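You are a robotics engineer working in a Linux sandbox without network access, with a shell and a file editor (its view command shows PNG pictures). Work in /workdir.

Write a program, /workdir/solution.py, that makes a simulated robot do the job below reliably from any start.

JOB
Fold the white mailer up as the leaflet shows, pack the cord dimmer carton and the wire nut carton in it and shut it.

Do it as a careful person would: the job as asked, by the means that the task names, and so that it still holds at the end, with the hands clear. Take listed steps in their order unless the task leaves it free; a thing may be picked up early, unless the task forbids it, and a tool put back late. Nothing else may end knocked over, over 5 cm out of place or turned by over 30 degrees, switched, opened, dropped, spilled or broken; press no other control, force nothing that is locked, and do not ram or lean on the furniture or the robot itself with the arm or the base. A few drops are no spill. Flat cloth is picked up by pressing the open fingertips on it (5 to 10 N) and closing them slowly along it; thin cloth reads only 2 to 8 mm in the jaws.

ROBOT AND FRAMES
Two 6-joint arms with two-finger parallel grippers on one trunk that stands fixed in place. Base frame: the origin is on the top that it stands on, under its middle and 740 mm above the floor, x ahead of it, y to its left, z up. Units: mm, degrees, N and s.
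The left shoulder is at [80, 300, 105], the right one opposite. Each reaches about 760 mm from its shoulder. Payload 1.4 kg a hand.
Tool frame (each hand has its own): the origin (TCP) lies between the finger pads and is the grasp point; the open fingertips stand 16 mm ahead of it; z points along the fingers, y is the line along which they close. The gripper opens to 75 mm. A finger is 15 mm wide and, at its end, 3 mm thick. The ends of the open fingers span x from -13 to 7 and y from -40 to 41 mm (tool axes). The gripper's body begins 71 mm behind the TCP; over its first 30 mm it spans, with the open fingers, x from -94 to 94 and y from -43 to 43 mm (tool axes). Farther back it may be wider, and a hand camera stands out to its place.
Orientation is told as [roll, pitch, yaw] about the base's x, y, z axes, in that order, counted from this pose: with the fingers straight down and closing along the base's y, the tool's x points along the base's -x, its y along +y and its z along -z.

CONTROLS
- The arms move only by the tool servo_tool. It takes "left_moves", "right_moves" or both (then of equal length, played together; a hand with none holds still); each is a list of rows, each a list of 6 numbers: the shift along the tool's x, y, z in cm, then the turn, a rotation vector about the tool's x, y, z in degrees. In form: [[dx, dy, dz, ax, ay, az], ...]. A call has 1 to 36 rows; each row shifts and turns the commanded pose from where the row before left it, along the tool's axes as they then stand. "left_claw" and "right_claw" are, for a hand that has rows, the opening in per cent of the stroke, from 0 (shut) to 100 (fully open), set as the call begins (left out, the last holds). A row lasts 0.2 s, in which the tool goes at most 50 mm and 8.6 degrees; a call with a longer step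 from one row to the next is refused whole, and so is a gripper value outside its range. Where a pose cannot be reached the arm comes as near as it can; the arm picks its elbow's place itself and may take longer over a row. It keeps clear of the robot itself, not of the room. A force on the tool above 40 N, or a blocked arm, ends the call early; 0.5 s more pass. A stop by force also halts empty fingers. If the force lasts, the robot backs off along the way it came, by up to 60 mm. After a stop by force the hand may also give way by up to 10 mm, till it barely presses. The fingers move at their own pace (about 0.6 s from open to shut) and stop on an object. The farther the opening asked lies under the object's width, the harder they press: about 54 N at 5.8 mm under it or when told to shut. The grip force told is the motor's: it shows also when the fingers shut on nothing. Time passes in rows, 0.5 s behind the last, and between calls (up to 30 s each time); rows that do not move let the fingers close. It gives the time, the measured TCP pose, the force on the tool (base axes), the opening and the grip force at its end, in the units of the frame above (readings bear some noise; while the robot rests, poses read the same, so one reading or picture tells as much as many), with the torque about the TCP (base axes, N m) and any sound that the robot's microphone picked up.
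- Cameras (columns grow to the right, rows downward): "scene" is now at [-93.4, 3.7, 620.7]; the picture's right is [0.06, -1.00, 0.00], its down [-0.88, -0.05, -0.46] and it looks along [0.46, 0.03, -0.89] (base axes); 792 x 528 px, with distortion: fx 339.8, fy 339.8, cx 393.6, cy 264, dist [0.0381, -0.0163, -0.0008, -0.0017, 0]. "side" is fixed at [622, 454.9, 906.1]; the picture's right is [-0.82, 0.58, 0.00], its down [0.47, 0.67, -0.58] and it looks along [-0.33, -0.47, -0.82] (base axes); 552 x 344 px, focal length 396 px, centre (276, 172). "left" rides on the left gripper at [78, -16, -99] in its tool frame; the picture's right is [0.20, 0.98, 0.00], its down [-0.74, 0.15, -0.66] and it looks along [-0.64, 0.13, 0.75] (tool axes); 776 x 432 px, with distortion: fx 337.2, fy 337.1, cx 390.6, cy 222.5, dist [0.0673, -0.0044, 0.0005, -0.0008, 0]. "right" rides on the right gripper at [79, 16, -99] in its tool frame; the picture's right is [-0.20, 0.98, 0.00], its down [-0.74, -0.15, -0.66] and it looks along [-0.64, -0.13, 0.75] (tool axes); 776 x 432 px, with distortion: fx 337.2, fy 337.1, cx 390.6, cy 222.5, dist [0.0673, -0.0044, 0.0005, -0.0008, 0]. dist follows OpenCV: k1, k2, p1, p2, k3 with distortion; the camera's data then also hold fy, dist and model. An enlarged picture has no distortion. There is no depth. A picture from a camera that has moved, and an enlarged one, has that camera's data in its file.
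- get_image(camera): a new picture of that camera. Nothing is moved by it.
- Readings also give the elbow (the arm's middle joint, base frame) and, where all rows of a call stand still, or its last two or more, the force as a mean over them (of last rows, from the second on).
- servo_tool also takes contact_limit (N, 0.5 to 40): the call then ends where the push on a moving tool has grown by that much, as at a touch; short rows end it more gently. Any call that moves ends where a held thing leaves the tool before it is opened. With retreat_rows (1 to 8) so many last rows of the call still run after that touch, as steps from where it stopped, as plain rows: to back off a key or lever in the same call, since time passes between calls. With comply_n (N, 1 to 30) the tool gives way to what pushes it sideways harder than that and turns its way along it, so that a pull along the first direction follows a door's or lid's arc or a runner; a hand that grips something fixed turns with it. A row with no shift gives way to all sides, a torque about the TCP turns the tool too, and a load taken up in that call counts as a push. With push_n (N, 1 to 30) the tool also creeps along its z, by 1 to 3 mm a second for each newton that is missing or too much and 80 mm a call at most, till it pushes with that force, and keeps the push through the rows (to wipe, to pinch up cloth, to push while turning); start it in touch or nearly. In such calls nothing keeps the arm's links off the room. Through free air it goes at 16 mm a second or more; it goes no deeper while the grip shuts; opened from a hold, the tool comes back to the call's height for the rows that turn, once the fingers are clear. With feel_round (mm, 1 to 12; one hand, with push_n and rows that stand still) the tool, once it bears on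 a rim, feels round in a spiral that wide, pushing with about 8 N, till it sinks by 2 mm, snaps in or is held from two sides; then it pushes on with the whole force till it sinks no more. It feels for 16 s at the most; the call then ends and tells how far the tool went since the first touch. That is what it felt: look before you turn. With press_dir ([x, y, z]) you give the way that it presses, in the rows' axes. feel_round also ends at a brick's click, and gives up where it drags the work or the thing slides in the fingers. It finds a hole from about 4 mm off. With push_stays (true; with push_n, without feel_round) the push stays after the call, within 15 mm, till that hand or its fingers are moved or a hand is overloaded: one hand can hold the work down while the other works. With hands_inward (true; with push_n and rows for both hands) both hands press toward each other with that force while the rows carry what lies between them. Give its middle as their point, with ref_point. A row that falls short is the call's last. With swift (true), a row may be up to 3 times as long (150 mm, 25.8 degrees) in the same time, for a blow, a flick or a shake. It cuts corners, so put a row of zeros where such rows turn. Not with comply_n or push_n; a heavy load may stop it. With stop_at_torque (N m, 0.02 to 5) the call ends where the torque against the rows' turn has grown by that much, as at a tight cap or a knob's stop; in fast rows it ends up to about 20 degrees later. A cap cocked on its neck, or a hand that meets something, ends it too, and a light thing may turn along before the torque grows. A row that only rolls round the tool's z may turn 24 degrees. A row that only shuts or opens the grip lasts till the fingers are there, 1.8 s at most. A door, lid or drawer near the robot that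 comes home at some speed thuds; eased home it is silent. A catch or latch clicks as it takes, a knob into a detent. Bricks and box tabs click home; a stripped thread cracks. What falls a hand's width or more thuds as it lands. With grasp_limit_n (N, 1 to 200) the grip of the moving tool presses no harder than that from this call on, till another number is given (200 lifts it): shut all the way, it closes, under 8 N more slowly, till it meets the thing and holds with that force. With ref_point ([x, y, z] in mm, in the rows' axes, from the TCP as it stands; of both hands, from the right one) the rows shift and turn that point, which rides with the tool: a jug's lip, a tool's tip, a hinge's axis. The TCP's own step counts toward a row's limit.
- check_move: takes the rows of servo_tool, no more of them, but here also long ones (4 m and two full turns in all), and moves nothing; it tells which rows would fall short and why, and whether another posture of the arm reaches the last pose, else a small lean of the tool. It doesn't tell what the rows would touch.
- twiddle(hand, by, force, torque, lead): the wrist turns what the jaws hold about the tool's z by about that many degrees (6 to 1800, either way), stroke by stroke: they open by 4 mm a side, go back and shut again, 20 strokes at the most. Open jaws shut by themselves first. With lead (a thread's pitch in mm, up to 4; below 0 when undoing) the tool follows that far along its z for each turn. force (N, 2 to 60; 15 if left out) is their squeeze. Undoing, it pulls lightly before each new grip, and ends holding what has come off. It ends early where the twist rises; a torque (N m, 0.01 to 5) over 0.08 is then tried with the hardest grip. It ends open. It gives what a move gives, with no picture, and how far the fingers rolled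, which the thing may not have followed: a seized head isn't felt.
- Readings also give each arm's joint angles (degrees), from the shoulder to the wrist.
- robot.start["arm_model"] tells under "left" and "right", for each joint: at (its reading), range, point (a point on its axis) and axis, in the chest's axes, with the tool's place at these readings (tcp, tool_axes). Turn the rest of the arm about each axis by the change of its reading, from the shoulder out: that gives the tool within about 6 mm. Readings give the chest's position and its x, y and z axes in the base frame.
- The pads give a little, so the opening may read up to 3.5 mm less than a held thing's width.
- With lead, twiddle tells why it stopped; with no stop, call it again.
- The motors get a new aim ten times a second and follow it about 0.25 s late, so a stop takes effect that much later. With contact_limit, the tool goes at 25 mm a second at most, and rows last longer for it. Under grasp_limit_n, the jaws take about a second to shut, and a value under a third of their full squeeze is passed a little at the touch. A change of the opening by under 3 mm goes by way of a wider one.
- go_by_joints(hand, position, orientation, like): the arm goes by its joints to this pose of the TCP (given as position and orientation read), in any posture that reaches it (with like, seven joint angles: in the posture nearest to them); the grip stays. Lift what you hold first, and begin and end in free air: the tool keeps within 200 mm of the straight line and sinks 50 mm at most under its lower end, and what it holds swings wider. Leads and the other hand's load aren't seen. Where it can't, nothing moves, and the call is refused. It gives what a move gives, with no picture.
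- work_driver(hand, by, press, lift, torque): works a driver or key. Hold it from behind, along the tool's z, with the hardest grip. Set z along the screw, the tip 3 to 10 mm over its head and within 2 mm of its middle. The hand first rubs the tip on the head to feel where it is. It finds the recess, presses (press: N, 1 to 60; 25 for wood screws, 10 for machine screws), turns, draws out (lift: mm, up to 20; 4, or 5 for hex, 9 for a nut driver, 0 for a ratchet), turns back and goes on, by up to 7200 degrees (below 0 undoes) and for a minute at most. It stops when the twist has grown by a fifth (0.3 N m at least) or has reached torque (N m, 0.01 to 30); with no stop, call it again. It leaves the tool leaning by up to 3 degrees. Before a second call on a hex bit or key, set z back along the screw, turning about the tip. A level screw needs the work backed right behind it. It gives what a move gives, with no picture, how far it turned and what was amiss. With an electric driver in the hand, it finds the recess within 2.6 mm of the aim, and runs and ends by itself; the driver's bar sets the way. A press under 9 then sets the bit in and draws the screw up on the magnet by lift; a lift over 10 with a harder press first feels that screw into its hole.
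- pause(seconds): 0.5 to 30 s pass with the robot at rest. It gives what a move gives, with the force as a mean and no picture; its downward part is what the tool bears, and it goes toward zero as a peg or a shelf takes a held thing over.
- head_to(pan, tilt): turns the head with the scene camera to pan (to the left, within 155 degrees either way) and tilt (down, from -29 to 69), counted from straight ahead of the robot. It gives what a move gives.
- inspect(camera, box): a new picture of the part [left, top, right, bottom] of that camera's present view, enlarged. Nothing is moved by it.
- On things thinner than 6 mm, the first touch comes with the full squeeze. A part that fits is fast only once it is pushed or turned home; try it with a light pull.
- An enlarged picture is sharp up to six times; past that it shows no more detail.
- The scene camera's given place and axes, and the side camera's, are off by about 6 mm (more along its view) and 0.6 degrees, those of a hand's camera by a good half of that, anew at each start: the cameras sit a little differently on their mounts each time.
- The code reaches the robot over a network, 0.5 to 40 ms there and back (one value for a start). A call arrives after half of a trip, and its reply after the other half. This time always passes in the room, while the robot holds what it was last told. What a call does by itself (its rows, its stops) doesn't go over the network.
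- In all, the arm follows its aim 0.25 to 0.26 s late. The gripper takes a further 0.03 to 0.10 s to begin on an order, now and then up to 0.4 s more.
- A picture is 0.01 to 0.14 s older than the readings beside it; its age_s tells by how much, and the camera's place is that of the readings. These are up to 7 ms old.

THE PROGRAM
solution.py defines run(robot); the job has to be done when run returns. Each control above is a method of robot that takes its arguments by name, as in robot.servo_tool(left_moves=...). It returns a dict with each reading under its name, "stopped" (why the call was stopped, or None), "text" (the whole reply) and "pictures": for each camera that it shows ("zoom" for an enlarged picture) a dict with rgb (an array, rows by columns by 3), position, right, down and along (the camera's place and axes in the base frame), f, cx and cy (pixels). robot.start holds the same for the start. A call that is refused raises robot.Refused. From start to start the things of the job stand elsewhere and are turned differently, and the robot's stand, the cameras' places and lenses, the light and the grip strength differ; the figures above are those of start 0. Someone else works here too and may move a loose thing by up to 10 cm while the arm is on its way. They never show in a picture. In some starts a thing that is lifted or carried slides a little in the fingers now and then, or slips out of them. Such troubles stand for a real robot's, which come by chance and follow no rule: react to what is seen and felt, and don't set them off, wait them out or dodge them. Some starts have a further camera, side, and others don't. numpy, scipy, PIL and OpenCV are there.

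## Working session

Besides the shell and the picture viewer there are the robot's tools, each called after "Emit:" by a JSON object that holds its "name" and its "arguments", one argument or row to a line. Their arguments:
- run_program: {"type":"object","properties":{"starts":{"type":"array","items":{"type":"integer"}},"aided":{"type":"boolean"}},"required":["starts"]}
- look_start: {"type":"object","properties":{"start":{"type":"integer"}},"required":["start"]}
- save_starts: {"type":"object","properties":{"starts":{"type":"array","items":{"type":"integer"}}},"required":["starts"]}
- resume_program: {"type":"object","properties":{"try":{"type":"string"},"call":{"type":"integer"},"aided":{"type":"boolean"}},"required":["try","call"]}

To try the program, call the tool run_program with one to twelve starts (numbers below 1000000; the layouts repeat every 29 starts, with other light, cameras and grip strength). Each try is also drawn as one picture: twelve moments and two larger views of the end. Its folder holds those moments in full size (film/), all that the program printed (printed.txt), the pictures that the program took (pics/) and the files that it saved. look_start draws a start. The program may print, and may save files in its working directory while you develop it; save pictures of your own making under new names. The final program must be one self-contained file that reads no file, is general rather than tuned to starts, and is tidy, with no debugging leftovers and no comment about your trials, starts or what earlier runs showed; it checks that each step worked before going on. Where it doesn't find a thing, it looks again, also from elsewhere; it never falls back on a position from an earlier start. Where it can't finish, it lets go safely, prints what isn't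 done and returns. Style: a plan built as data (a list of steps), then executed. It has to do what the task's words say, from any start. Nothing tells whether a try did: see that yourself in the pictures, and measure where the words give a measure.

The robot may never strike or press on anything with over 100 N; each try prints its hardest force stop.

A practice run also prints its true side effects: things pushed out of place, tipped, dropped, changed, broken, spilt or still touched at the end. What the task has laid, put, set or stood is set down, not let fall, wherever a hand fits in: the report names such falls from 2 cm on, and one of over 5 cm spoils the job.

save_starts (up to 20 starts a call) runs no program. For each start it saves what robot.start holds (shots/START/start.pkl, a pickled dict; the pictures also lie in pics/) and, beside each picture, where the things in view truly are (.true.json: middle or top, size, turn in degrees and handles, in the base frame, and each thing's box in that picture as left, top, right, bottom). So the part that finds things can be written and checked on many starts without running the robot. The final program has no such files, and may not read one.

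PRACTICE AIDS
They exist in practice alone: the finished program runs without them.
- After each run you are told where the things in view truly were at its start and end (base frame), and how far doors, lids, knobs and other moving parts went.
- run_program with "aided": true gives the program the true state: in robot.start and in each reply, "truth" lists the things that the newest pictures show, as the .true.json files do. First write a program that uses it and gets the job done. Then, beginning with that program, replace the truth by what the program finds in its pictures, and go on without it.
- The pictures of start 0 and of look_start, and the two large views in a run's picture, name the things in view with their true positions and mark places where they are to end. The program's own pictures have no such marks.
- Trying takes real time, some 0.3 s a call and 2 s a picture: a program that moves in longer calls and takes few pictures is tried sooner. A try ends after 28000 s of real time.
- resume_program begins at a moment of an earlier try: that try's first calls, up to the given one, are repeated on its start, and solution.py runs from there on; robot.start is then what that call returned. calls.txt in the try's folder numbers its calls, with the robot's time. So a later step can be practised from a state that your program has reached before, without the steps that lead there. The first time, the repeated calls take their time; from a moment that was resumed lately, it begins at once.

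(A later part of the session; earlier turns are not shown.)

View /workdir/runs/082_start183/film.png

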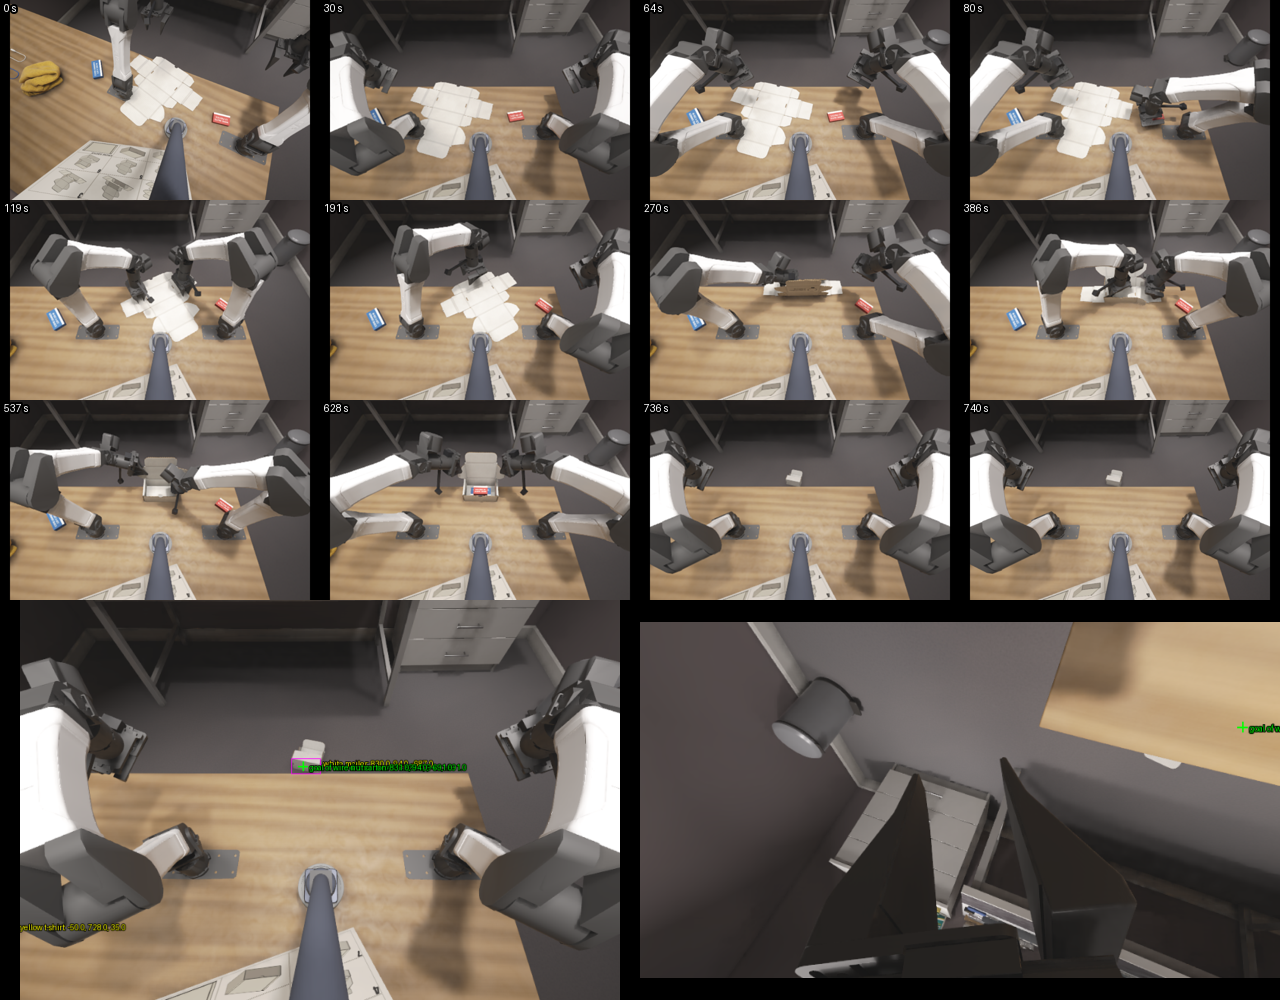

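```bash
cd /workdir; cat src/h_fold.py src/c_card.py; grep -E "LOOK|STEP" runs/082_start183/log.txt | cut -c1-120
```

```text
# ---------------------------------------------------------------- front wall and back wall

CREASE = np.array([51.5, 0, 1.5])
CORNER_GRIP = pointing((86.5, 66, 1.5), toward(30), toward(120))
MIDDLE_GRIP = pointing((86.5, -25, 1.5), toward(0), toward(-90))
CLEAR_OF_MAST = 340  # how far out the box has to be for its lid to rise past the mast


def front_wall(angle):
    return folded({'front': angle})['front']


def pinch(job, hand, what):
    job.grip(hand, 0)
    if not 1 < job.width(hand) < 4.5:
        raise Trouble('the %s is not in the fingers' % what)


def release(job, hand, width, back):
    job.grip(hand, width, rows=2)
    job.go(hand, backed(job.goal(hand), back))


def break_front_edge(job):
    """Squeezes the flat front wall between crease and edge and rolls it up, so that its edge stays off the table."""
    def at(angle, width, depth, x=44):
        return job.box @ tool((x, 40, 3 - depth), Y, (-angle, 0), (1, -width / 2, 16))

    job.reach({'left': at(-2.5, 75, -50)}, {'left': 75})
    job.confirm()
    job.go('left', at(-2.5, 75, -8))
    job.go('left', at(-2.5, 75, 14), mm=7)
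    job.grip('left', 45, 13, 1)
    width = job.width('left')
    x = apply(inv(job.box) @ job.now('left'), (1, -width / 2, 16))[0]
    if width < 55:
        raise Trouble('the finger missed the edge of the front wall')
    job.go('left', at(13, width, 14, x), deg=3)
    job.wait(5)
    job.go('left', at(6.5, job.width('left'), 12, x), deg=4)
    job.go('left', at(6.5, 75, 10, x), width=75, grasp_limit_n=200)
    job.go('left', at(5, 75, -2, x), at(0, 75, -50, x))


def take_front_wall(job):
    """Wedges a finger under the front wall, pinches it and folds it up, while the other hand holds the blank."""
    def wedge(x, z):
        return job.box @ placed((x, 70, z), (front_wall(40) @ CORNER_GRIP)[:3, :3], (7, 18, 16))

    def wall(angle):
        return job.box @ front_wall(angle) @ CORNER_GRIP

    hold, first = job.box @ placed((-175, -110, 3), leaning(240, 8, 150)), max(job.angles['front'], 40)
    if job.angles['front'] < 25:
        job.reach({'right': raised(hold, 50), 'left': wedge(126, 40)}, {'right': 10, 'left': 30})
        job.confirm()
        job.go_both({'right': raised(hold, 7), 'left': wedge(124, 6)})
        job.go_both({'right': job.arm['right'].loaded(hold, -22 * Z), 'left': wedge(124, -0.5)}, mm=5)
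        job.go('left', wedge(106, -0.5), mm=5)
    else:
        job.reach({'left': backed(wall(first), 45)}, {'left': 50})
        job.confirm()
    job.go('left', wall(first), mm=6)
    pinch(job, 'left', 'front wall')
    job.play({'left': [raised(wall(a), -4) for a in np.linspace(first + 5, 80, 6)]})
    if job.angles['front'] < 25:
        job.go('right', raised(hold, 60))
    return inv(job.box @ front_wall(80)) @ job.now('left')


def raise_walls(job):
    """With the back wall held flat, swings the floor over onto it by the front wall, and back again."""
    def carrying(box, swing, angle, slide=0):
        return box @ pose(apply(turn(CREASE * [-1, 1, 1], -Y, swing), CREASE) - CREASE + slide * X) @ front_wall(angle) @ grip

    def wall_at(swing):
        return np.interp(swing, (0, 50, 85, 120, 141), (80, 72, 76, 98, 114))

    def swung(swing, strut, push, slide):
        force = job.box[:3, :3] @ rot(-Y, swing) @ (-strut, 0, push)
        return job.arm['left'].loaded(carrying(job.box, swing, wall_at(swing), slide), force, apply(inv(grip), CREASE + 60 * Y))

    grip = take_front_wall(job)
    job.play({'left': [carrying(K, 0, 80) for K in line(job.box, flat(322, -5, -4), 12, 4)]})
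    job.box = level(job.now('left') @ inv(carrying(np.eye(4), 0, 80)))
    hold = job.box @ placed((-94, -64, 3), leaning(221, 40, 292))
    job.travel({'right': raised(hold, 60)}, {'right': 0})
    job.go('right', raised(hold, 10), hold)
    job.go('right', job.arm['right'].loaded(hold, -18 * Z))
    job.play({'left': [swung(a, 4 + a / 60, 1 + a / 50, -6) for a in np.linspace(6, 117, 19)]})
    job.go('right', hold, backed(hold, 55), pose((0, -45, 125)) @ backed(hold, 55), parked('right'))
    job.play({'left': [swung(a, 5, 4, -4) for a in np.linspace(122, 141, 4)]})
    job.wait(9)
    away = CLEAR_OF_MAST - job.box[0, 3]
    job.play({'left': [swung(a, 5, 1, slide) for a, slide in np.linspace((135, 4), (100, away), 6)]
              + [swung(a, 5, -1.5, away) for a in np.linspace(95, 55, 8)]})
    job.box = job.box @ flat(away, 0, 0)
    shift = untwist(inv(job.box) @ flat(305, -10, 0))
    job.play({'left': [carrying(job.box @ twist(shift * k / 9), a, wall_at(a)) for k, a in enumerate(np.linspace(48, 0, 9), 1)]})
    job.box = job.box @ twist(shift)
    job.play({'left': [raised(carrying(job.box, 0, a), -4) for a in np.linspace(85, 120, 6)]})
    job.wait(7)
    job.go('left', carrying(job.box, 0, 75))
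    release(job, 'left', 40, 50)


def slide_box(job, hand, grip, path, look=True):
    """Pinches the front wall and slides the box along the path."""
    T = job.box @ front_wall(job.angles['front']) @ grip
    job.reach({hand: backed(T, 50)}, {hand: 32})
    if look:
        job.confirm()
    job.go(hand, T)
    pinch(job, hand, 'front wall')
    grip = inv(job.box) @ job.now(hand)
    job.play({hand: [K @ grip for K in path]})
    job.box = level(job.now(hand) @ inv(grip))
    release(job, hand, 32, 60)


def at_home(job):
    return np.less(gap(job.box, job.home), (20, 6)).all() and job.box[0, 3] < job.table_edge - 48


def turn_box(job):
    """Turns the box so that its front wall faces the robot; also brings it back if it has strayed."""
    far = -60 < yaw_of(job.box) < 100
    if far:
        slide_box(job, 'left', CORNER_GRIP, line(job.box, flat(min(job.table_edge - 30, 300), 15, 111), 12, 7.2))
    if not at_home(job):
        hand = 'left' if job.box[1, 3] > -50 else 'right'
        slide_box(job, hand, sided(hand, MIDDLE_GRIP), line(job.box, job.home, 12, 6), not far)


# ---------------------------------------------------------------- ears
# From here on, poses are given for the left hand at the turned box; Job.on mirrors them for the right one.

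def panel(name, angles):
    return HALF_TURN @ folded(angles)[name]


@contextmanager
def side_held(job, hand, approach, width):
    """Holds the flat side panel down with the other hand, while this one begins at `approach`."""
    other = OTHER[hand]
    hold = job.on(other, placed((0, 180, 3), leaning(90, 20, 90)))
    job.reach({other: backed(hold, 70), hand: approach}, {other: 66, hand: width})
    job.confirm()
    job.go(other, backed(hold, 10), hold, mm=15)
    job.go(other, job.arm[other].loaded(hold, -22 * Z))
    yield
    job.go(other, hold, backed(hold, 70))


def stand_front_wall(job):
    """Pushes the front wall far inward, so that it springs back to upright."""
    def at(angle, off=0):
        F = panel('front', {'front': angle})
        R = leaning(150, np.interp(angle, (70, 120), (34, 16)), 95)
        return job.on('left', poking(apply(F, (103.5, -35, -off)), F[:3, 2], R))

    first = job.angles['front']
    with side_held(job, 'left', raised(at(first, 18), 50), 0):
        job.go('left', at(first, 18), *[at(a) for a in np.linspace(first, 140, 9)])
        for force, angle in ((12, 146), (20, 150)):
            inward = (job.box @ front_wall(angle))[:3, 2]
            job.go('left', job.arm['left'].loaded(at(angle), force * unit(inward - 0.5 * Z)))
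        job.wait(11)
        job.go('left', *[at(a) for a in np.linspace(142, 85, 7)], at(85, 12), raised(at(85, 12), 50))


def fold_back_ear(job, hand):
    """Pushes the ear round low down, where the wall does not give way."""
    def at(angle, off=0):
        F = panel('left back ear', {'back': job.angles['back'], 'left back ear': angle})
        u = np.clip((angle - 15) / 130, 0, 1)
        R = leaning(*[np.interp(angle, (10, 65, 145), v) for v in ((93, 120, 172), (56, 54, 36), (182, 215, 90))])
        point = apply(F, (-63.5 - 8 * u, u - 123, 0)) - off * unit(F[:3, 2] * [1, 1, 0])
        return job.on(hand, poking(point, F[:3, 2], R))

    first = job.angles[hand + ' back ear']
    with side_held(job, hand, backed(at(first, 24), 60), 0):
        job.go(hand, at(first, 24))
        job.go(hand, *[at(a) for a in np.linspace(first, 135, 16)], mm=9, deg=8.4)
        job.wait(9)
        job.go(hand, *[at(a) for a in np.linspace(127, 110, 4)], deg=8.4)
        job.go(hand, raised(at(110), 75))


def fold_front_ear(job, hand):
    """Pinches the ear and folds it far round, then sets the wall upright by it."""
    def at(angle, wall=min(job.angles['front'], 86)):
        grip = pointing((85.5, -118, 1.5), toward(-8), toward(82))
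        F = panel('left front ear', {'front': wall, 'left front ear': angle})
        return job.on(hand, F @ turn(apply(grip, TIP), -X, max(18 - angle, 0)) @ grip)

    first = job.angles[hand + ' front ear']
    with side_held(job, hand, backed(at(first), 60), 48):
        job.go(hand, at(first), at(max(first, 12)))
        job.play({hand: [at(max(first, 18))] * 3}, {hand: 0})
        job.play({hand: [at(a) for a in np.linspace(max(first, 18) + 7, 149, 17)]})
        job.wait(8)
        job.go(hand, *[at(*knot) for knot in np.linspace((142, 87), (115, 94), 5)])
        job.grip(hand, 26, rows=2)
        job.go(hand, backed(at(112, 88), 60))


# ---------------------------------------------------------------- side walls
# The worker's knots: how far out and how high its inner fingertip is, its lean outward and toward the robot, its x.

RAISE = [(194, 25, 52, -3, -12), (183, 50, 53, -2, -12), (167, 75, 50, 5, -12), (150, 93, 46, 15, -12),
         (131, 106, 42, 24, -12), (110, 113, 36, 28, -12), (88, 116, 30, 30, -12), (68, 112, 24, 32, -12)]
OVER = [(54, 102, 20, 35, -8), (46, 86, 17, 37, -4), (46, 68, 15, 38, 0)]
OVER_AGAIN = [(140, 85, 50, 20, -12), (96, 82, 50, 28, -10), (70, 82, 38, 32, -6), OVER[-1]]
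DOWN = [(44, 54, 10, 40, 4), (42, 40, 5, 41, 8), (41, 22, 0, 41, 9)]


def worker(job, hand, knot, width=0):
    out, z, lean_out, lean_in, x = knot
    return job.on(hand, placed((x, out, z), rot(X, -lean_out) @ leaning(180, lean_in, 180), (1, -width / 2, 16)))


def lid_holder(job, hand, angle):
    return job.on(hand, panel('back', {'back': angle}) @ pointing((-156.5, -66, 1.5), toward(250), toward(340)))


def raise_side(job, hand):
    """Raises a side panel and bends it over the ears. The other hand, on the lid, tips the box to let
    a finger under, then holds it down and draws the back wall upright. A panel that has sprung open needs no tipping."""
    other, lean = OTHER[hand], job.angles['back']
    hold, upright = lid_holder(job, other, lean), lid_holder(job, other, max(lean, 84))
    near = turn(apply(backed(hold, 68), TIP), Z, 10 * SIDE[other]) @ backed(hold, 68)
    sprung = job.angles[hand + ' top'] + job.angles[hand + ' inner'] > 50
    first = worker(job, hand, OVER_AGAIN[0], 50) if sprung else worker(job, hand, (250, 60, 48, -3, -12))
    job.reach({other: near, hand: first}, {other: 50, hand: 50 if sprung else 0})
    job.confirm()
    job.go_both({other: hold, hand: first if sprung else worker(job, hand, (240, 6, 48, -3, -12))})
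    pinch(job, other, 'lid')
    if not sprung:
        tipped = job.on(hand, turn((0, -88, 0), X, 5)) @ inv(job.on(hand, np.eye(4))) @ upright
        job.go(other, upright, raised(tipped, 3))
        job.go(hand, worker(job, hand, (197, 5, 48, -3, -12)), mm=10)
    job.go(other, upright, job.arm[other].loaded(upright, -18 * Z), mm=10)
    if not sprung:
        job.go(hand, *[worker(job, hand, knot) for knot in RAISE], mm=12)
        job.go(hand, worker(job, hand, RAISE[-1], 50), width=50, mm=9)
    job.go(other, job.arm[other].loaded(lid_holder(job, other, 91), -13 * Z + 2.5 * job.box[:3, 0]))
    job.go(hand, *[worker(job, hand, knot, 50) for knot in (OVER_AGAIN if sprung else OVER)], mm=12)


def ease(job, hand):
    """Goes from the full squeeze to a light grip. The gripper follows such a change only from a hard squeeze."""
    for _ in range(4):
        job.grip(hand, 0, 8)
        if job.reply[hand + '_grasp_force'] < 17:
            return
        job.grip(hand, 14, rows=1)
        job.grip(hand, 0, rows=1)


def roll_side(job, hand):
    """Rolls a side wall in, squeezes it, drags its tab down into the slot under a light grip and presses it home."""
    def astride(z):
        return worker(job, hand, (80, z, 0, 39, 9), 10)

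    def on_top(z):
        return job.on(hand, placed((0, 84, z), leaning(180, 18, 90), (1.5, 0, 16)))

    other, clicks = OTHER[hand], job.clicks
    raise_side(job, hand)
    job.go(hand, *[worker(job, hand, knot, 50) for knot in DOWN], mm=12)
    for _ in range(2):
        job.go(hand, worker(job, hand, (59, 20, 0, 41, 9), 32), width=32, mm=8)
        job.go(hand, astride(21), width=0)
        ease(job, hand)
        job.go(hand, astride(10), mm=3)
        job.go(hand, astride(14), width=30, grasp_limit_n=200)
        if job.clicks > clicks:
            break
    job.go(hand, backed(job.goal(hand), 80))
    job.go(hand, on_top(100), width=0)
    job.go(hand, on_top(69), on_top(66), job.arm[hand].loaded(on_top(66), -22 * Z))
    job.go(other, lid_holder(job, other, 90), lid_holder(job, other, 83), mm=6)
    job.grip(other, 44)
    job.go(other, backed(lid_holder(job, other, 85), 73))
    job.go(hand, on_top(66), on_top(100))
    if job.clicks == clicks:
        raise Trouble('the tab did not click into its slot')


# ---------------------------------------------------------------- the mailer
# Its frame lies under the middle of its floor, x toward the front wall. Outlines are those of the flat blank.
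# Left and right are as seen from before the front wall.

def both_halves(half):
    return half + [(x, -y) for x, y in reversed(half)]


def mailer_panels():
    """For each panel: its parent, a point on its crease, the crease's axis and its outline."""
    panels = {
        'floor': (None, None, None, both_halves([(51.5, 88.3), (-51.5, 88.3)])),
        'front': ('floor', (51.5, 0), -Y, both_halves([(114.6, 85), (51.5, 85)])),
        'back': ('floor', (-51.5, 0), Y, both_halves([(-51.5, 85), (-114.5, 85)])),
        'lid': ('back', (-114.5, 0), Y, both_halves([(-114.5, 77), (-213.6, 77)])),
        'flap': ('lid', (-213.6, 0), Y, both_halves([(-213.6, 72.7), (-252, 72.7), (-266, 66.8), (-271.9, 53)]))}
    ear = [(112.8, 85), (111.3, 108.3), (97, 132.7), (54.5, 132.7), (54.5, 85)]
    for hand, s in SIDE.items():
        for name, parent, y, outline in (
                ('front ear', 'front', 85, ear),
                ('back ear', 'back', 85, [(-x, y) for x, y in reversed(ear)]),
                ('outer', 'floor', 88.3, [(53.4, 88.3), (53.4, 151.3), (-53.4, 151.3), (-53.4, 88.3)]),
                ('top', hand + ' outer', 151.3, [(49.4, 151.3), (49.4, 158), (-49.4, 158), (-49.4, 151.3)]),
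                ('inner', hand + ' top', 158, [(49.4, 158), (46.3, 219.65), (-46.3, 219.65), (-49.4, 158)]),
                ('wing', 'lid', 77, [(-116.7, 77), (-121.5, 94), (-131.1, 108), (-144.3, 120.6), (-160, 131.1),
                                     (-189.2, 131.1), (-208.5, 77)])):
            panels[hand + ' ' + name] = (parent, (0, -s * y), -s * X, [(a, -s * b) for a, b in outline])
    return panels


PANELS = mailer_panels()


def folded(angles):
    """For each panel, the pose that takes it from the flat blank to where these crease angles put it."""
    frames = {}
    for name, (parent, point, axis, _) in PANELS.items():
        frames[name] = frames[parent] if parent else np.eye(4)
        if angles.get(name):
            frames[name] = frames[name] @ turn((*point, 1.5), axis, angles[name])
    return frames


def placed_panels(box, angles):
    return box @ np.array(list(folded(angles).values()))


def lineage(name):
    """A panel and those that it hangs on."""
    return [name] + lineage(PANELS[name][0]) if name else []
STEP 0 find the flat mailer t=0.0
STEP 1 check the arms against the cameras t=5.4
  LOOK cpu1.0 box(224.5 157.3 -14.5) err(0.0 0.0 0.0) 
  LOOK cpu0.9 box(217.9 155.8 -14.4) err(-0.0 0.0 0.0) 
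STEP 2 survey the table t=59.9
STEP 3 make room by the cord dimmer carton t=63.8
STEP 4 make room by the wire nut carton t=69.5
STEP 5 draw the blank between the hands t=89.3
  LOOK cpu0.9 box(215.1 156.7 -14.6) err(0.0 0.0 0.0) 
  LOOK cpu1.0 box(262.0 11.7 21.4) err(-0.0 0.0 0.0) 
  LOOK cpu1.1 box(273.7 1.6 28.7) err(0.0 0.0 0.0) 
STEP 6 check the arms at the place of work t=123.3
  LOOK cpu1.0 box(273.6 1.7 28.7) err(-0.0 0.0 0.0) 
  LOOK cpu0.9 box(274.1 2.0 28.6) err(0.0 0.0 0.0) 
STEP 7 break the crease of the front wall t=185.1
  LOOK cpu1.2 box(273.8 2.0 28.6) err(-0.2 0.1 -0.0) 
STEP 8 raise the front wall and the back wall t=212.9
  LOOK cpu2.7 box(304.5 -11.8 0.0) err(0.5 0.4 0.4) 
STEP 9 turn the box round t=276.9
  LOOK cpu2.0 box(267.0 -1.1 179.4) err(0.1 0.1 -0.2) 
STEP 10 stand the front wall upright t=307.3
  LOOK cpu2.3 box(267.3 -0.9 179.3) err(-0.2 -0.0 -0.4) 
STEP 11 fold the left back ear in t=337.4
  LOOK cpu2.0 box(267.5 -0.9 179.2) err(0.6 -0.0 0.6) 
STEP 12 fold the left front ear in t=369.7
  LOOK cpu1.9 box(268.5 -0.6 178.9) err(0.6 0.7 0.2) 
STEP 13 fold the right back ear in t=401.6
  LOOK cpu1.6 box(268.5 -0.8 178.9) err(0.5 0.8 0.2) 
STEP 14 fold the right front ear in t=433.3
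  LOOK cpu1.2 box(269.5 -1.2 179.1) err(0.6 0.2 0.5) 
STEP 15 roll the left side wall in t=464.3
  LOOK cpu2.6 box(269.5 -3.3 179.1) err(0.5 0.3 0.5) 
STEP 16 roll the right side wall in t=509.0
  LOOK cpu2.5 box(270.5 -2.7 179.6) err(0.6 0.7 -0.1) 
STEP 17 pack the cord dimmer carton t=555.2
  LOOK cpu1.4 box(270.5 -2.6 179.5) err(0.6 0.6 -0.1) 
STEP 18 pack the wire nut carton t=584.1
  LOOK cpu1.3 box(270.5 -2.7 179.5) err(0.5 0.7 -0.1) 
STEP 19 crease the wings of the lid t=607.6
  LOOK cpu2.3 box(273.0 -1.8 178.8) err(0.1 -0.2 0.1) 
STEP 20 fold the left wing square t=644.7
  LOOK cpu1.4 box(274.4 0.2 179.7) err(0.6 -0.3 0.1) riwi=55/61
STEP 21 fold the right wing square t=663.4
  LOOK cpu1.4 box(274.5 -0.1 179.7) err(0.6 0.1 0.1) 
STEP 22 fold the flap t=682.2
  LOOK cpu2.5 box(275.0 -0.2 179.5) err(0.1 0.2 -0.1) riin=87/84 ba=88/85 li=-1/5 fl=46/40
STEP 23 shut the lid t=703.9
  LOOK cpu5.0 box(292.7 -114.5 -176.0) err(-0.3 0.4 0.3) riin=87/84 li=5/8
```

```bash
cd /workdir; grep -H "SAY" runs/0[6-8]*/log.txt | grep -v "folded, packed" | cut -c1-150 | grep -i "moved" ; echo; for d in runs/07[5-9]_* runs/08*; do [ -f $d/log.txt ] && awk -v d=$d '/^STEP/{s=$2} /MOVED/{print d, s, $0}' $d/log.txt; done | awk '$2!=17 && $2!=18 && $2!=3 && $2!=4' | cut -c1-170 | head -30
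```

```text
runs/066_start13/log.txt:  SAY shut the lid: the mailer was moved; trying again
runs/066_start13/log.txt:  SAY Stopped: the mailer was moved.
runs/077_start108/log.txt:  SAY pack the cord dimmer carton: the mailer was moved; trying again
runs/082_start183/log.txt:  SAY shut the lid: the mailer was moved; trying again
runs/082_start183/log.txt:  SAY shut the lid: the mailer was moved; trying again

runs/077_start111 16    MOVED wire nut carton [201.0, -309.0, 9.0] [183.0, -242.0, 9.0] 89.0 0
runs/080_start118 16    MOVED wire nut carton [202.0, -311.0, 9.0] [121.0, -361.0, 9.0] 90.0 0
runs/082_start183 23    MOVED cord dimmer carton [278.0, -1.0, 12.0] [295.0, -107.0, 12.0] -87.0 0
runs/082_start183 23    MOVED wire nut carton [277.0, 1.0, 30.0] [295.0, -105.0, 30.0] 94.0 0
runs/082_start183 23    MOVED cord dimmer carton [295.0, -109.0, 12.0] [322.0, -12.0, 12.0] -95.0 0
runs/082_start183 23    MOVED wire nut carton [295.0, -107.0, 30.0] [322.0, -10.0, 30.0] 86.0 0
runs/082_start183 23    MOVED cord dimmer carton [322.0, -12.0, 12.0] [410.0, 1.0, -713.0] -71.0 180
runs/082_start183 23    MOVED wire nut carton [323.0, -10.0, 30.0] [420.0, -4.0, -731.0] 102.0 180
```

```bash
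cd /workdir; sed -n '/STEP 4/,/STEP 5/p' runs/082_start108/log.txt | cut -c1-220; sed -n '/STEP 15/,/STEP 16/p' runs/082_start108/log.txt | cut -c1-200 | head -50
```

```text
STEP 4 make room by the wire nut carton t=70.9
  75.6 self.park(swung)                       l [-63 162 150] lag[0 1 0] F2 w75.1 r [ 239 -359  151] lag[ 1 -1  1] F1 w75.1 M(253 135 2 -30 t0) 
  SPOT scene wire (array([ 164., -162.,    0.]), 116) (array([ 151., -165.,    9.]), 114.0)
  77.4 job.grip(hand, 75)                     r [ 239 -359  151] lag[ 1 -1  1] F1 w75.1 M(253 135 2 -30 t0) 
  79.9 job.reach({hand: raised(place @ grip,  r [  76 -292   61] lag[0 0 1] F1 w75.1 M(253 135 2 -30 t0) 
  SPOT right wire (array([ 162., -160.,    0.]), 114) (array([ 151., -165.,    9.]), 114.0)
  81.2 job.go(hand, raised(place @ grip, 35), r [  74 -292   27] lag[ 1 -1  0] F2 w75.1 M(253 135 2 -30 t0) 
  82.6 job.go(hand, place @ grip, strict=True r [  75 -292    6] lag[ 1 -1  1] F0 w75.1 M(253 135 2 -30 t0) 
  85.4 job.grip(hand, 0, 22)                  r [  75 -292    6] lag[ 1 -1  1] F1 w46.7 M(253 135 2 -30 t0) 
   MOVED wire nut carton [162.0, -159.0, 9.0] [-18.0, -167.0, 21.0] -125.0 35
   TEXT stopped in row 20 (right hand): the force on the tool passed its limit at 46 N (the readings are from after the stop); the commanded pose is now the measured one
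  91.0 job.play({hand: way + line(way[-1], ra r [ -79 -396   16] lag[0 0 0] F2 w54.8 M(253 135 2 -30 t0) 
   MOVED wire nut carton [-18.0, -167.0, 21.0] [-20.0, -165.0, 9.0] -123.0 0
  91.9 self.go(hand, T, width=max(self.width( r [ -82 -396   16] lag[-3  0 -1] F1 w62.6 M(253 135 2 -30 t0) 
  92.7 self.go(hand, next((way for way in way r [ -82 -396   16] lag[-3  0 -1] F1 w62.6 M(253 135 2 -30 t0) 
   TEXT stopped in row 1 (right hand): the arm was blocked (arm near the robot's body); the commanded pose is now the measured one
   TEXT right hand out of reach, approached as far as the arm can: row 1 (row 1: the arm would meet the robot's body; short by 6.0 mm and 3.0 degrees)
  94.3 self.park()                            l [-63 162 150] lag[0 0 0] F1 w75.1 r [ -81 -394   16] lag[0 0 0] F0 w62.6 M(253 135 2 -30 t0) 
  96.4 ANCHOR                                 r [ 238 -358  150] lag[1 0 0] F1 w62.6 M(253 135 2 -30 t0) 
  SAY make room by the wire nut carton: stopped in row 20 (right hand): the force on the tool passed its limit at 46 N (the readings are from after the stop); the commanded pose is now the measured one; trying again
  LOOK cpu0.9 box(251.3 133.3 -29.5) err(0.0 0.0 0.0) 
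  SPOT scene wire (array([ -21., -168.,    0.]), -124) (array([ -19., -169.,    9.]), -123.0)
STEP 5 draw the blank between the hands t=96.4
STEP 15 roll the left side wall in t=472.4
 477.1 job.reach({other: near, hand: first},  l [  12 -251   60] lag[ 0 -1  0] F1 w0.0 r [-113  130  114] lag[ 0  0 -1] F1 w50.2 M(288 0 2 -180 t0) rifrea=88 ribaea=90 fr=88 ba=62 lefrea=88 lebaea=86
 479.2 job.go_both({other: hold, hand: first  l [  13 -241    7] lag[ 1 -1  1] F1 w0.0 r [-103   67   94] lag[-2  1  0] F1 w50.2 M(288 0 2 -180 t0) 
 480.8 pinch(job, other, 'lid')               r [-102   67   93] lag[-1  1 -1] F2 w2.4 M(288 0 2 -180 t1) 
 482.5 job.go(other, upright, raised(tipped,  r [-64  75 109] lag[-2  0 -2] F2 w2.4 M(287 -8 2 -180 t0) ba=82
 484.1 job.go(hand, worker(job, hand, (197, 5 l [  12 -199    6] lag[ 0 -2  1] F1 w0.0 M(287 -9 2 -180 t0) 
 486.0 job.go(other, upright, job.arm[other]. r [-64  68 103] lag[ -5 -20  34] F15 w2.4 M(285 0 2 -180 t0) li=4
 490.6 job.go(hand, *[worker(job, hand, knot) l [ 14 -68 112] lag[2 0 0] F2 w0.0 M(285 1 2 -180 t0) ba=80
 491.8 job.go(hand, worker(job, hand, RAISE[- l [ 13 -92 103] lag[ 1 -1  1] F1 w50.5 M(285 1 2 -180 t0) 
 492.5 job.go(other, job.arm[other].loaded(li r [-48  66 105] lag[-12 -14  26] F15 w2.4 M(285 1 2 -180 t0) ba=90
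 494.3 job.go(hand, *[worker(job, hand, knot, l [  1 -70  63] lag[1 0 1] F2 w50.5 M(285 2 2 -180 t0) 
 496.0 job.go(hand, *[worker(job, hand, knot, l [ -8 -66  23] lag[1 0 1] F0 w50.5 M(285 2 2 -180 t0) 
 496.9 job.go(hand, worker(job, hand, (59, 20 l [ -9 -76  20] lag[ 0 -1  0] F1 w32.4 M(285 2 2 -180 t0) 
 498.2 job.go(hand, astride(21), width=0)     l [ -8 -87  20] lag[ 1 -2 -1] F0 w2.2 M(286 2 2 -180 t1) lefrea=90 lebaea=90
 499.3 job.grip(hand, 0, 8)                   l [ -8 -88  20] lag[ 1 -3 -1] F1 w2.7 M(285 2 2 -180 t1) 
 501.2 job.go(hand, astride(10), mm=3)        l [-11 -88  14] lag[-2 -3  4] F13 w2.7 M(287 3 2 -181 t0) ba=93 li=-3
 502.4 job.go(hand, astride(14), width=30, gr l [ -9 -86  14] lag[ 0 -1  0] F1 w29.7 M(287 3 2 -181 t0) lefrea=88
 503.9 job.go(hand, worker(job, hand, (59, 20 l [ -8 -76  19] lag[ 1 -1 -1] F0 w31.9 M(287 3 2 -181 t0) 
 505.2 job.go(hand, astride(21), width=0)     l [ -8 -87  20] lag[ 1 -2 -1] F1 w2.2 M(286 3 2 -181 t1) lefrea=91
 506.3 job.grip(hand, 0, 8)                   l [ -8 -88  20] lag[ 1 -3 -1] F1 w2.7 M(286 3 2 -181 t1) 
 508.1 job.go(hand, astride(10), mm=3)        l [-11 -88  14] lag[-2 -3  4] F12 w2.7 M(287 3 2 -181 t0) 
 509.4 job.go(hand, astride(14), width=30, gr l [ -9 -86  14] lag[ 0 -1  0] F1 w29.7 M(287 3 2 -181 t0) lefrea=88
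 510.6 job.go(hand, backed(job.goal(hand), 80 l [ 41 -87  75] lag[ 0 -2 -1] F1 w29.7 M(287 3 2 -181 t0) 
 514.0 job.go(hand, on_top(100), width=0)     l [  0 -84 101] lag[0 0 1] F1 w0.0 M(287 3 2 -181 t0) 
 515.3 job.go(hand, on_top(69), on_top(66), j l [ 20 -79  50] lag[-2  0  0] F2 w0.0 M(287 3 2 -181 t0) 
 517.7 job.go(other, lid_holder(job, other, 9 r [-65  65 108] lag[-1 -1  2] F1 w2.4 M(288 3 2 -180 t0) ba=83 lebaea=86
 519.2 job.grip(other, 44)                    r [-64  65 106] lag[ 0 -1  0] F2 w43.7 M(288 3 2 -180 t0) ba=80
 520.4 job.go(other, backed(lid_holder(job, o r [-63 135 130] lag[ 0  0 -1] F1 w43.7 M(288 3 2 -180 t0) 
 521.5 job.go(hand, on_top(66), on_top(100))  l [  0 -83  98] lag[ 0  1 -2] F1 w0.0 M(288 3 2 -180 t0) 
 522.8 self.go(hand, T, width=max(self.width( l [  1 -84  96] lag[ 0 -1 -1] F0 w25.9 M(288 3 2 -180 t0) 
 524.3 self.go(hand, next((way for way in way l [ 22 -82 162] lag[ 0  1 -2] F1 w25.9 M(288 3 2 -180 t0) 
 525.6 self.go(hand, T, width=max(self.width( r [-64 135 130] lag[0 0 0] F1 w51.8 M(288 3 2 -180 t0) 
 527.1 self.go(hand, next((way for way in way r [-65 134 190] lag[-1 -1 -1] F1 w51.8 M(288 3 2 -180 t0) 
 530.0 self.park()                            l [  17 -301  150] lag[-1  1  0] F1 w25.9 r [ 14 298 148] lag[-2  0 -2] F1 w51.8 M(288 3 2 -180 t0) 
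  SAY roll the left side wall in: the tab did not click into its slot; trying again
  LOOK cpu2.4 box(286.2 1.1 -179.9) err(0.6 0.6 -0.7) leto=-4/-0 lein=4/-0
 535.7 job.reach({other: near, hand: first},  l [  11 -251   59] lag[-1 -1 -1] F1 w0.0 r [-72 130 128] lag[0 0 0] F0 w50.0 M(288 3 2 -180 t0) 
 537.8 job.go_both({other: hold, hand: first  l [  12 -240    6] lag[0 0 0] F1 w0.0 r [-67  66 106] lag[1 0 1] F1 w50.0 M(288 3 2 -180 t0) 
 539.4 pinch(job, other, 'lid')               r [-69  65 106] lag[ 0 -1  1] F1 w2.4 M(287 3 2 -180 t0) 
 540.4 job.go(other, upright, raised(tipped,  r [-64  76 110] lag[-2  0 -1] F2 w2.4 M(288 1 9 -181 t4) riou=3 ba=83
 541.9 job.go(hand, worker(job, hand, (197, 5 l [  11 -200    3] lag[-1 -3 -2] F8 w0.0 M(289 -3 7 -181 t4) 
 544.0 job.go(other, upright, job.arm[other]. r [-68  70 101] lag[ -9 -18  33] F20 w2.4 M(289 -2 2 -180 t0) ba=79 li=7 leou=6 leto=5 lein=5
 548.5 job.go(hand, *[worker(job, hand, knot) l [ 12 -72 110] lag[ 0 -4 -2] F2 w0.0 M(289 -1 2 -180 t0) leou=90 lebaea=90 leto=11 lein=10
 549.7 job.go(hand, worker(job, hand, RAISE[- l [ 12 -93 101] lag[ 0 -2 -1] F1 w49.7 M(289 -1 2 -180 t0) leto=15
 550.4 job.go(other, job.arm[other].loaded(li r [-49  68 104] lag[-13 -12  25] F14 w2.4 M(289 0 2 -180 t0) ba=91
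 552.1 job.go(hand, *[worker(job, hand, knot, l [  2 -68  63] lag[2 2 1] F2 w49.7 M(289 0 2 -180 t0) leto=78 lein=14
 553.9 job.go(hand, *[worker(job, hand, knot, l [-12 -63  24] lag[-3  3  2] F2 w49.7 M(289 1 2 -180 t0) leto=99 lein=38
 555.3 job.go(hand, worker(job, hand, (59, 20 l [-12 -73  22] lag[-3  2  2] F2 w32.4 M(289 1 2 -180 t0) lein=54
 556.1 job.go(hand, astride(21), width=0)     l [-12 -84  23] lag[-3  1  2] F5 w10.0 M(289 1 2 -180 t0) leto=69 lein=110
 557.2 job.grip(hand, 0, 8)                   l [-12 -84  23] lag[-3  1  2] F2 w8.9 M(289 1 2 -180 t0) 
```

```bash
cd /workdir; grep -H -i "moved" runs/*/printed.txt | cut -c1-160; for d in runs/07[5-9]_* runs/08*; do [ -f $d/log.txt ] && awk -v d=$d '/^STEP/{s=$2} /MOVED/{print d, s, $0}' $d/log.txt; done | awk '$2==3 || $2==4 || $2<3' | cut -c1-150 | grep -v "21.0\]" | head -50
```

```text
runs/007_start1/printed.txt:Refused: it found no way there; nothing moved
runs/066_start13/printed.txt:shut the lid: the mailer was moved; trying again
runs/066_start13/printed.txt:Stopped: the mailer was moved.
runs/077_start108/printed.txt:pack the cord dimmer carton: the mailer was moved; trying again
runs/082_start183/printed.txt:shut the lid: the mailer was moved; trying again
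runs/082_start183/printed.txt:shut the lid: the mailer was moved; trying again
runs/077_start103 4    MOVED wire nut carton [193.0, -208.0, 9.0] [203.0, -307.0, 9.0] 90.0 0
runs/077_start105 4    MOVED wire nut carton [123.0, -125.0, 9.0] [191.0, -287.0, 9.0] -119.0 0
runs/077_start108 4    MOVED wire nut carton [162.0, -159.0, 9.0] [-28.0, -165.0, 9.0] -121.0 0
runs/077_start110 4    MOVED wire nut carton [190.0, -220.0, 9.0] [195.0, -235.0, 9.0] 83.0 0
runs/077_start110 4    MOVED wire nut carton [197.0, -236.0, 9.0] [193.0, -312.0, 9.0] 89.0 0
runs/077_start111 4    MOVED wire nut carton [204.0, -222.0, 9.0] [201.0, -309.0, 9.0] 90.0 0
runs/077_start112 4    MOVED wire nut carton [187.0, -153.0, 9.0] [199.0, -306.0, 11.0] 90.0 0
runs/077_start113 4    MOVED wire nut carton [202.0, -116.0, 9.0] [194.0, -330.0, 9.0] 45.0 0
runs/077_start114 4    MOVED wire nut carton [123.0, -69.0, 9.0] [189.0, -291.0, 11.0] -120.0 1
runs/077_start115 4    MOVED wire nut carton [136.0, -91.0, 9.0] [197.0, -293.0, 9.0] -119.0 1
runs/080_start108 4    MOVED wire nut carton [161.0, -159.0, 9.0] [121.0, -204.0, 9.0] 113.0 0
runs/080_start108 4    MOVED wire nut carton [121.0, -204.0, 9.0] [111.0, -214.0, 9.0] 113.0 0
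runs/080_start114 4    MOVED wire nut carton [123.0, -70.0, 9.0] [189.0, -293.0, 9.0] -120.0 0
runs/080_start118 4    MOVED wire nut carton [237.0, -101.0, 9.0] [202.0, -311.0, 9.0] 90.0 1
runs/080_start120 4    MOVED wire nut carton [236.0, -119.0, 9.0] [206.0, -307.0, 9.0] 90.0 0
runs/080_start121 4    MOVED wire nut carton [286.0, -207.0, 9.0] [290.0, -325.0, 9.0] 0.0 0
runs/080_start123 4    MOVED wire nut carton [293.0, -191.0, 9.0] [297.0, -331.0, 10.0] 0.0 0
runs/080_start124 4    MOVED wire nut carton [186.0, -191.0, 9.0] [192.0, -310.0, 9.0] 91.0 0
runs/080_start126 4    MOVED wire nut carton [146.0, -73.0, 9.0] [188.0, -290.0, 9.0] -121.0 0
runs/080_start130 4    MOVED wire nut carton [94.0, -107.0, 9.0] [199.0, -310.0, 9.0] 90.0 0
runs/080_start135 4    MOVED wire nut carton [249.0, -234.0, 9.0] [245.0, -330.0, 9.0] -180.0 0
runs/082_start118 4    MOVED wire nut carton [238.0, -100.0, 9.0] [203.0, -311.0, 9.0] 90.0 0
runs/082_start180 4    MOVED wire nut carton [231.0, -83.0, 9.0] [254.0, -321.0, 9.0] -180.0 0
runs/082_start183 4    MOVED wire nut carton [139.0, -177.0, 9.0] [195.0, -329.0, 9.0] 46.0 0
runs/082_start185 4    MOVED wire nut carton [150.0, -175.0, 9.0] [201.0, -310.0, 9.0] 89.0 0
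runs/082_start186 4    MOVED wire nut carton [16.0, -128.0, 9.0] [211.0, -324.0, 9.0] 50.0 0
runs/082_start187 3    MOVED cord dimmer carton [259.0, 339.0, 9.0] [229.0, 389.0, 9.0] -106.0 0
runs/082_start189 4    MOVED wire nut carton [162.0, -177.0, 9.0] [209.0, -309.0, 9.0] 89.0 0
runs/082_start190 4    MOVED wire nut carton [192.0, -209.0, 9.0] [203.0, -306.0, 9.0] 91.0 0
runs/082_start191 4    MOVED wire nut carton [70.0, -132.0, 9.0] [206.0, -312.0, 9.0] 89.0 1
runs/082_start192 4    MOVED wire nut carton [123.0, -125.0, 9.0] [193.0, -289.0, 9.0] -119.0 1
```

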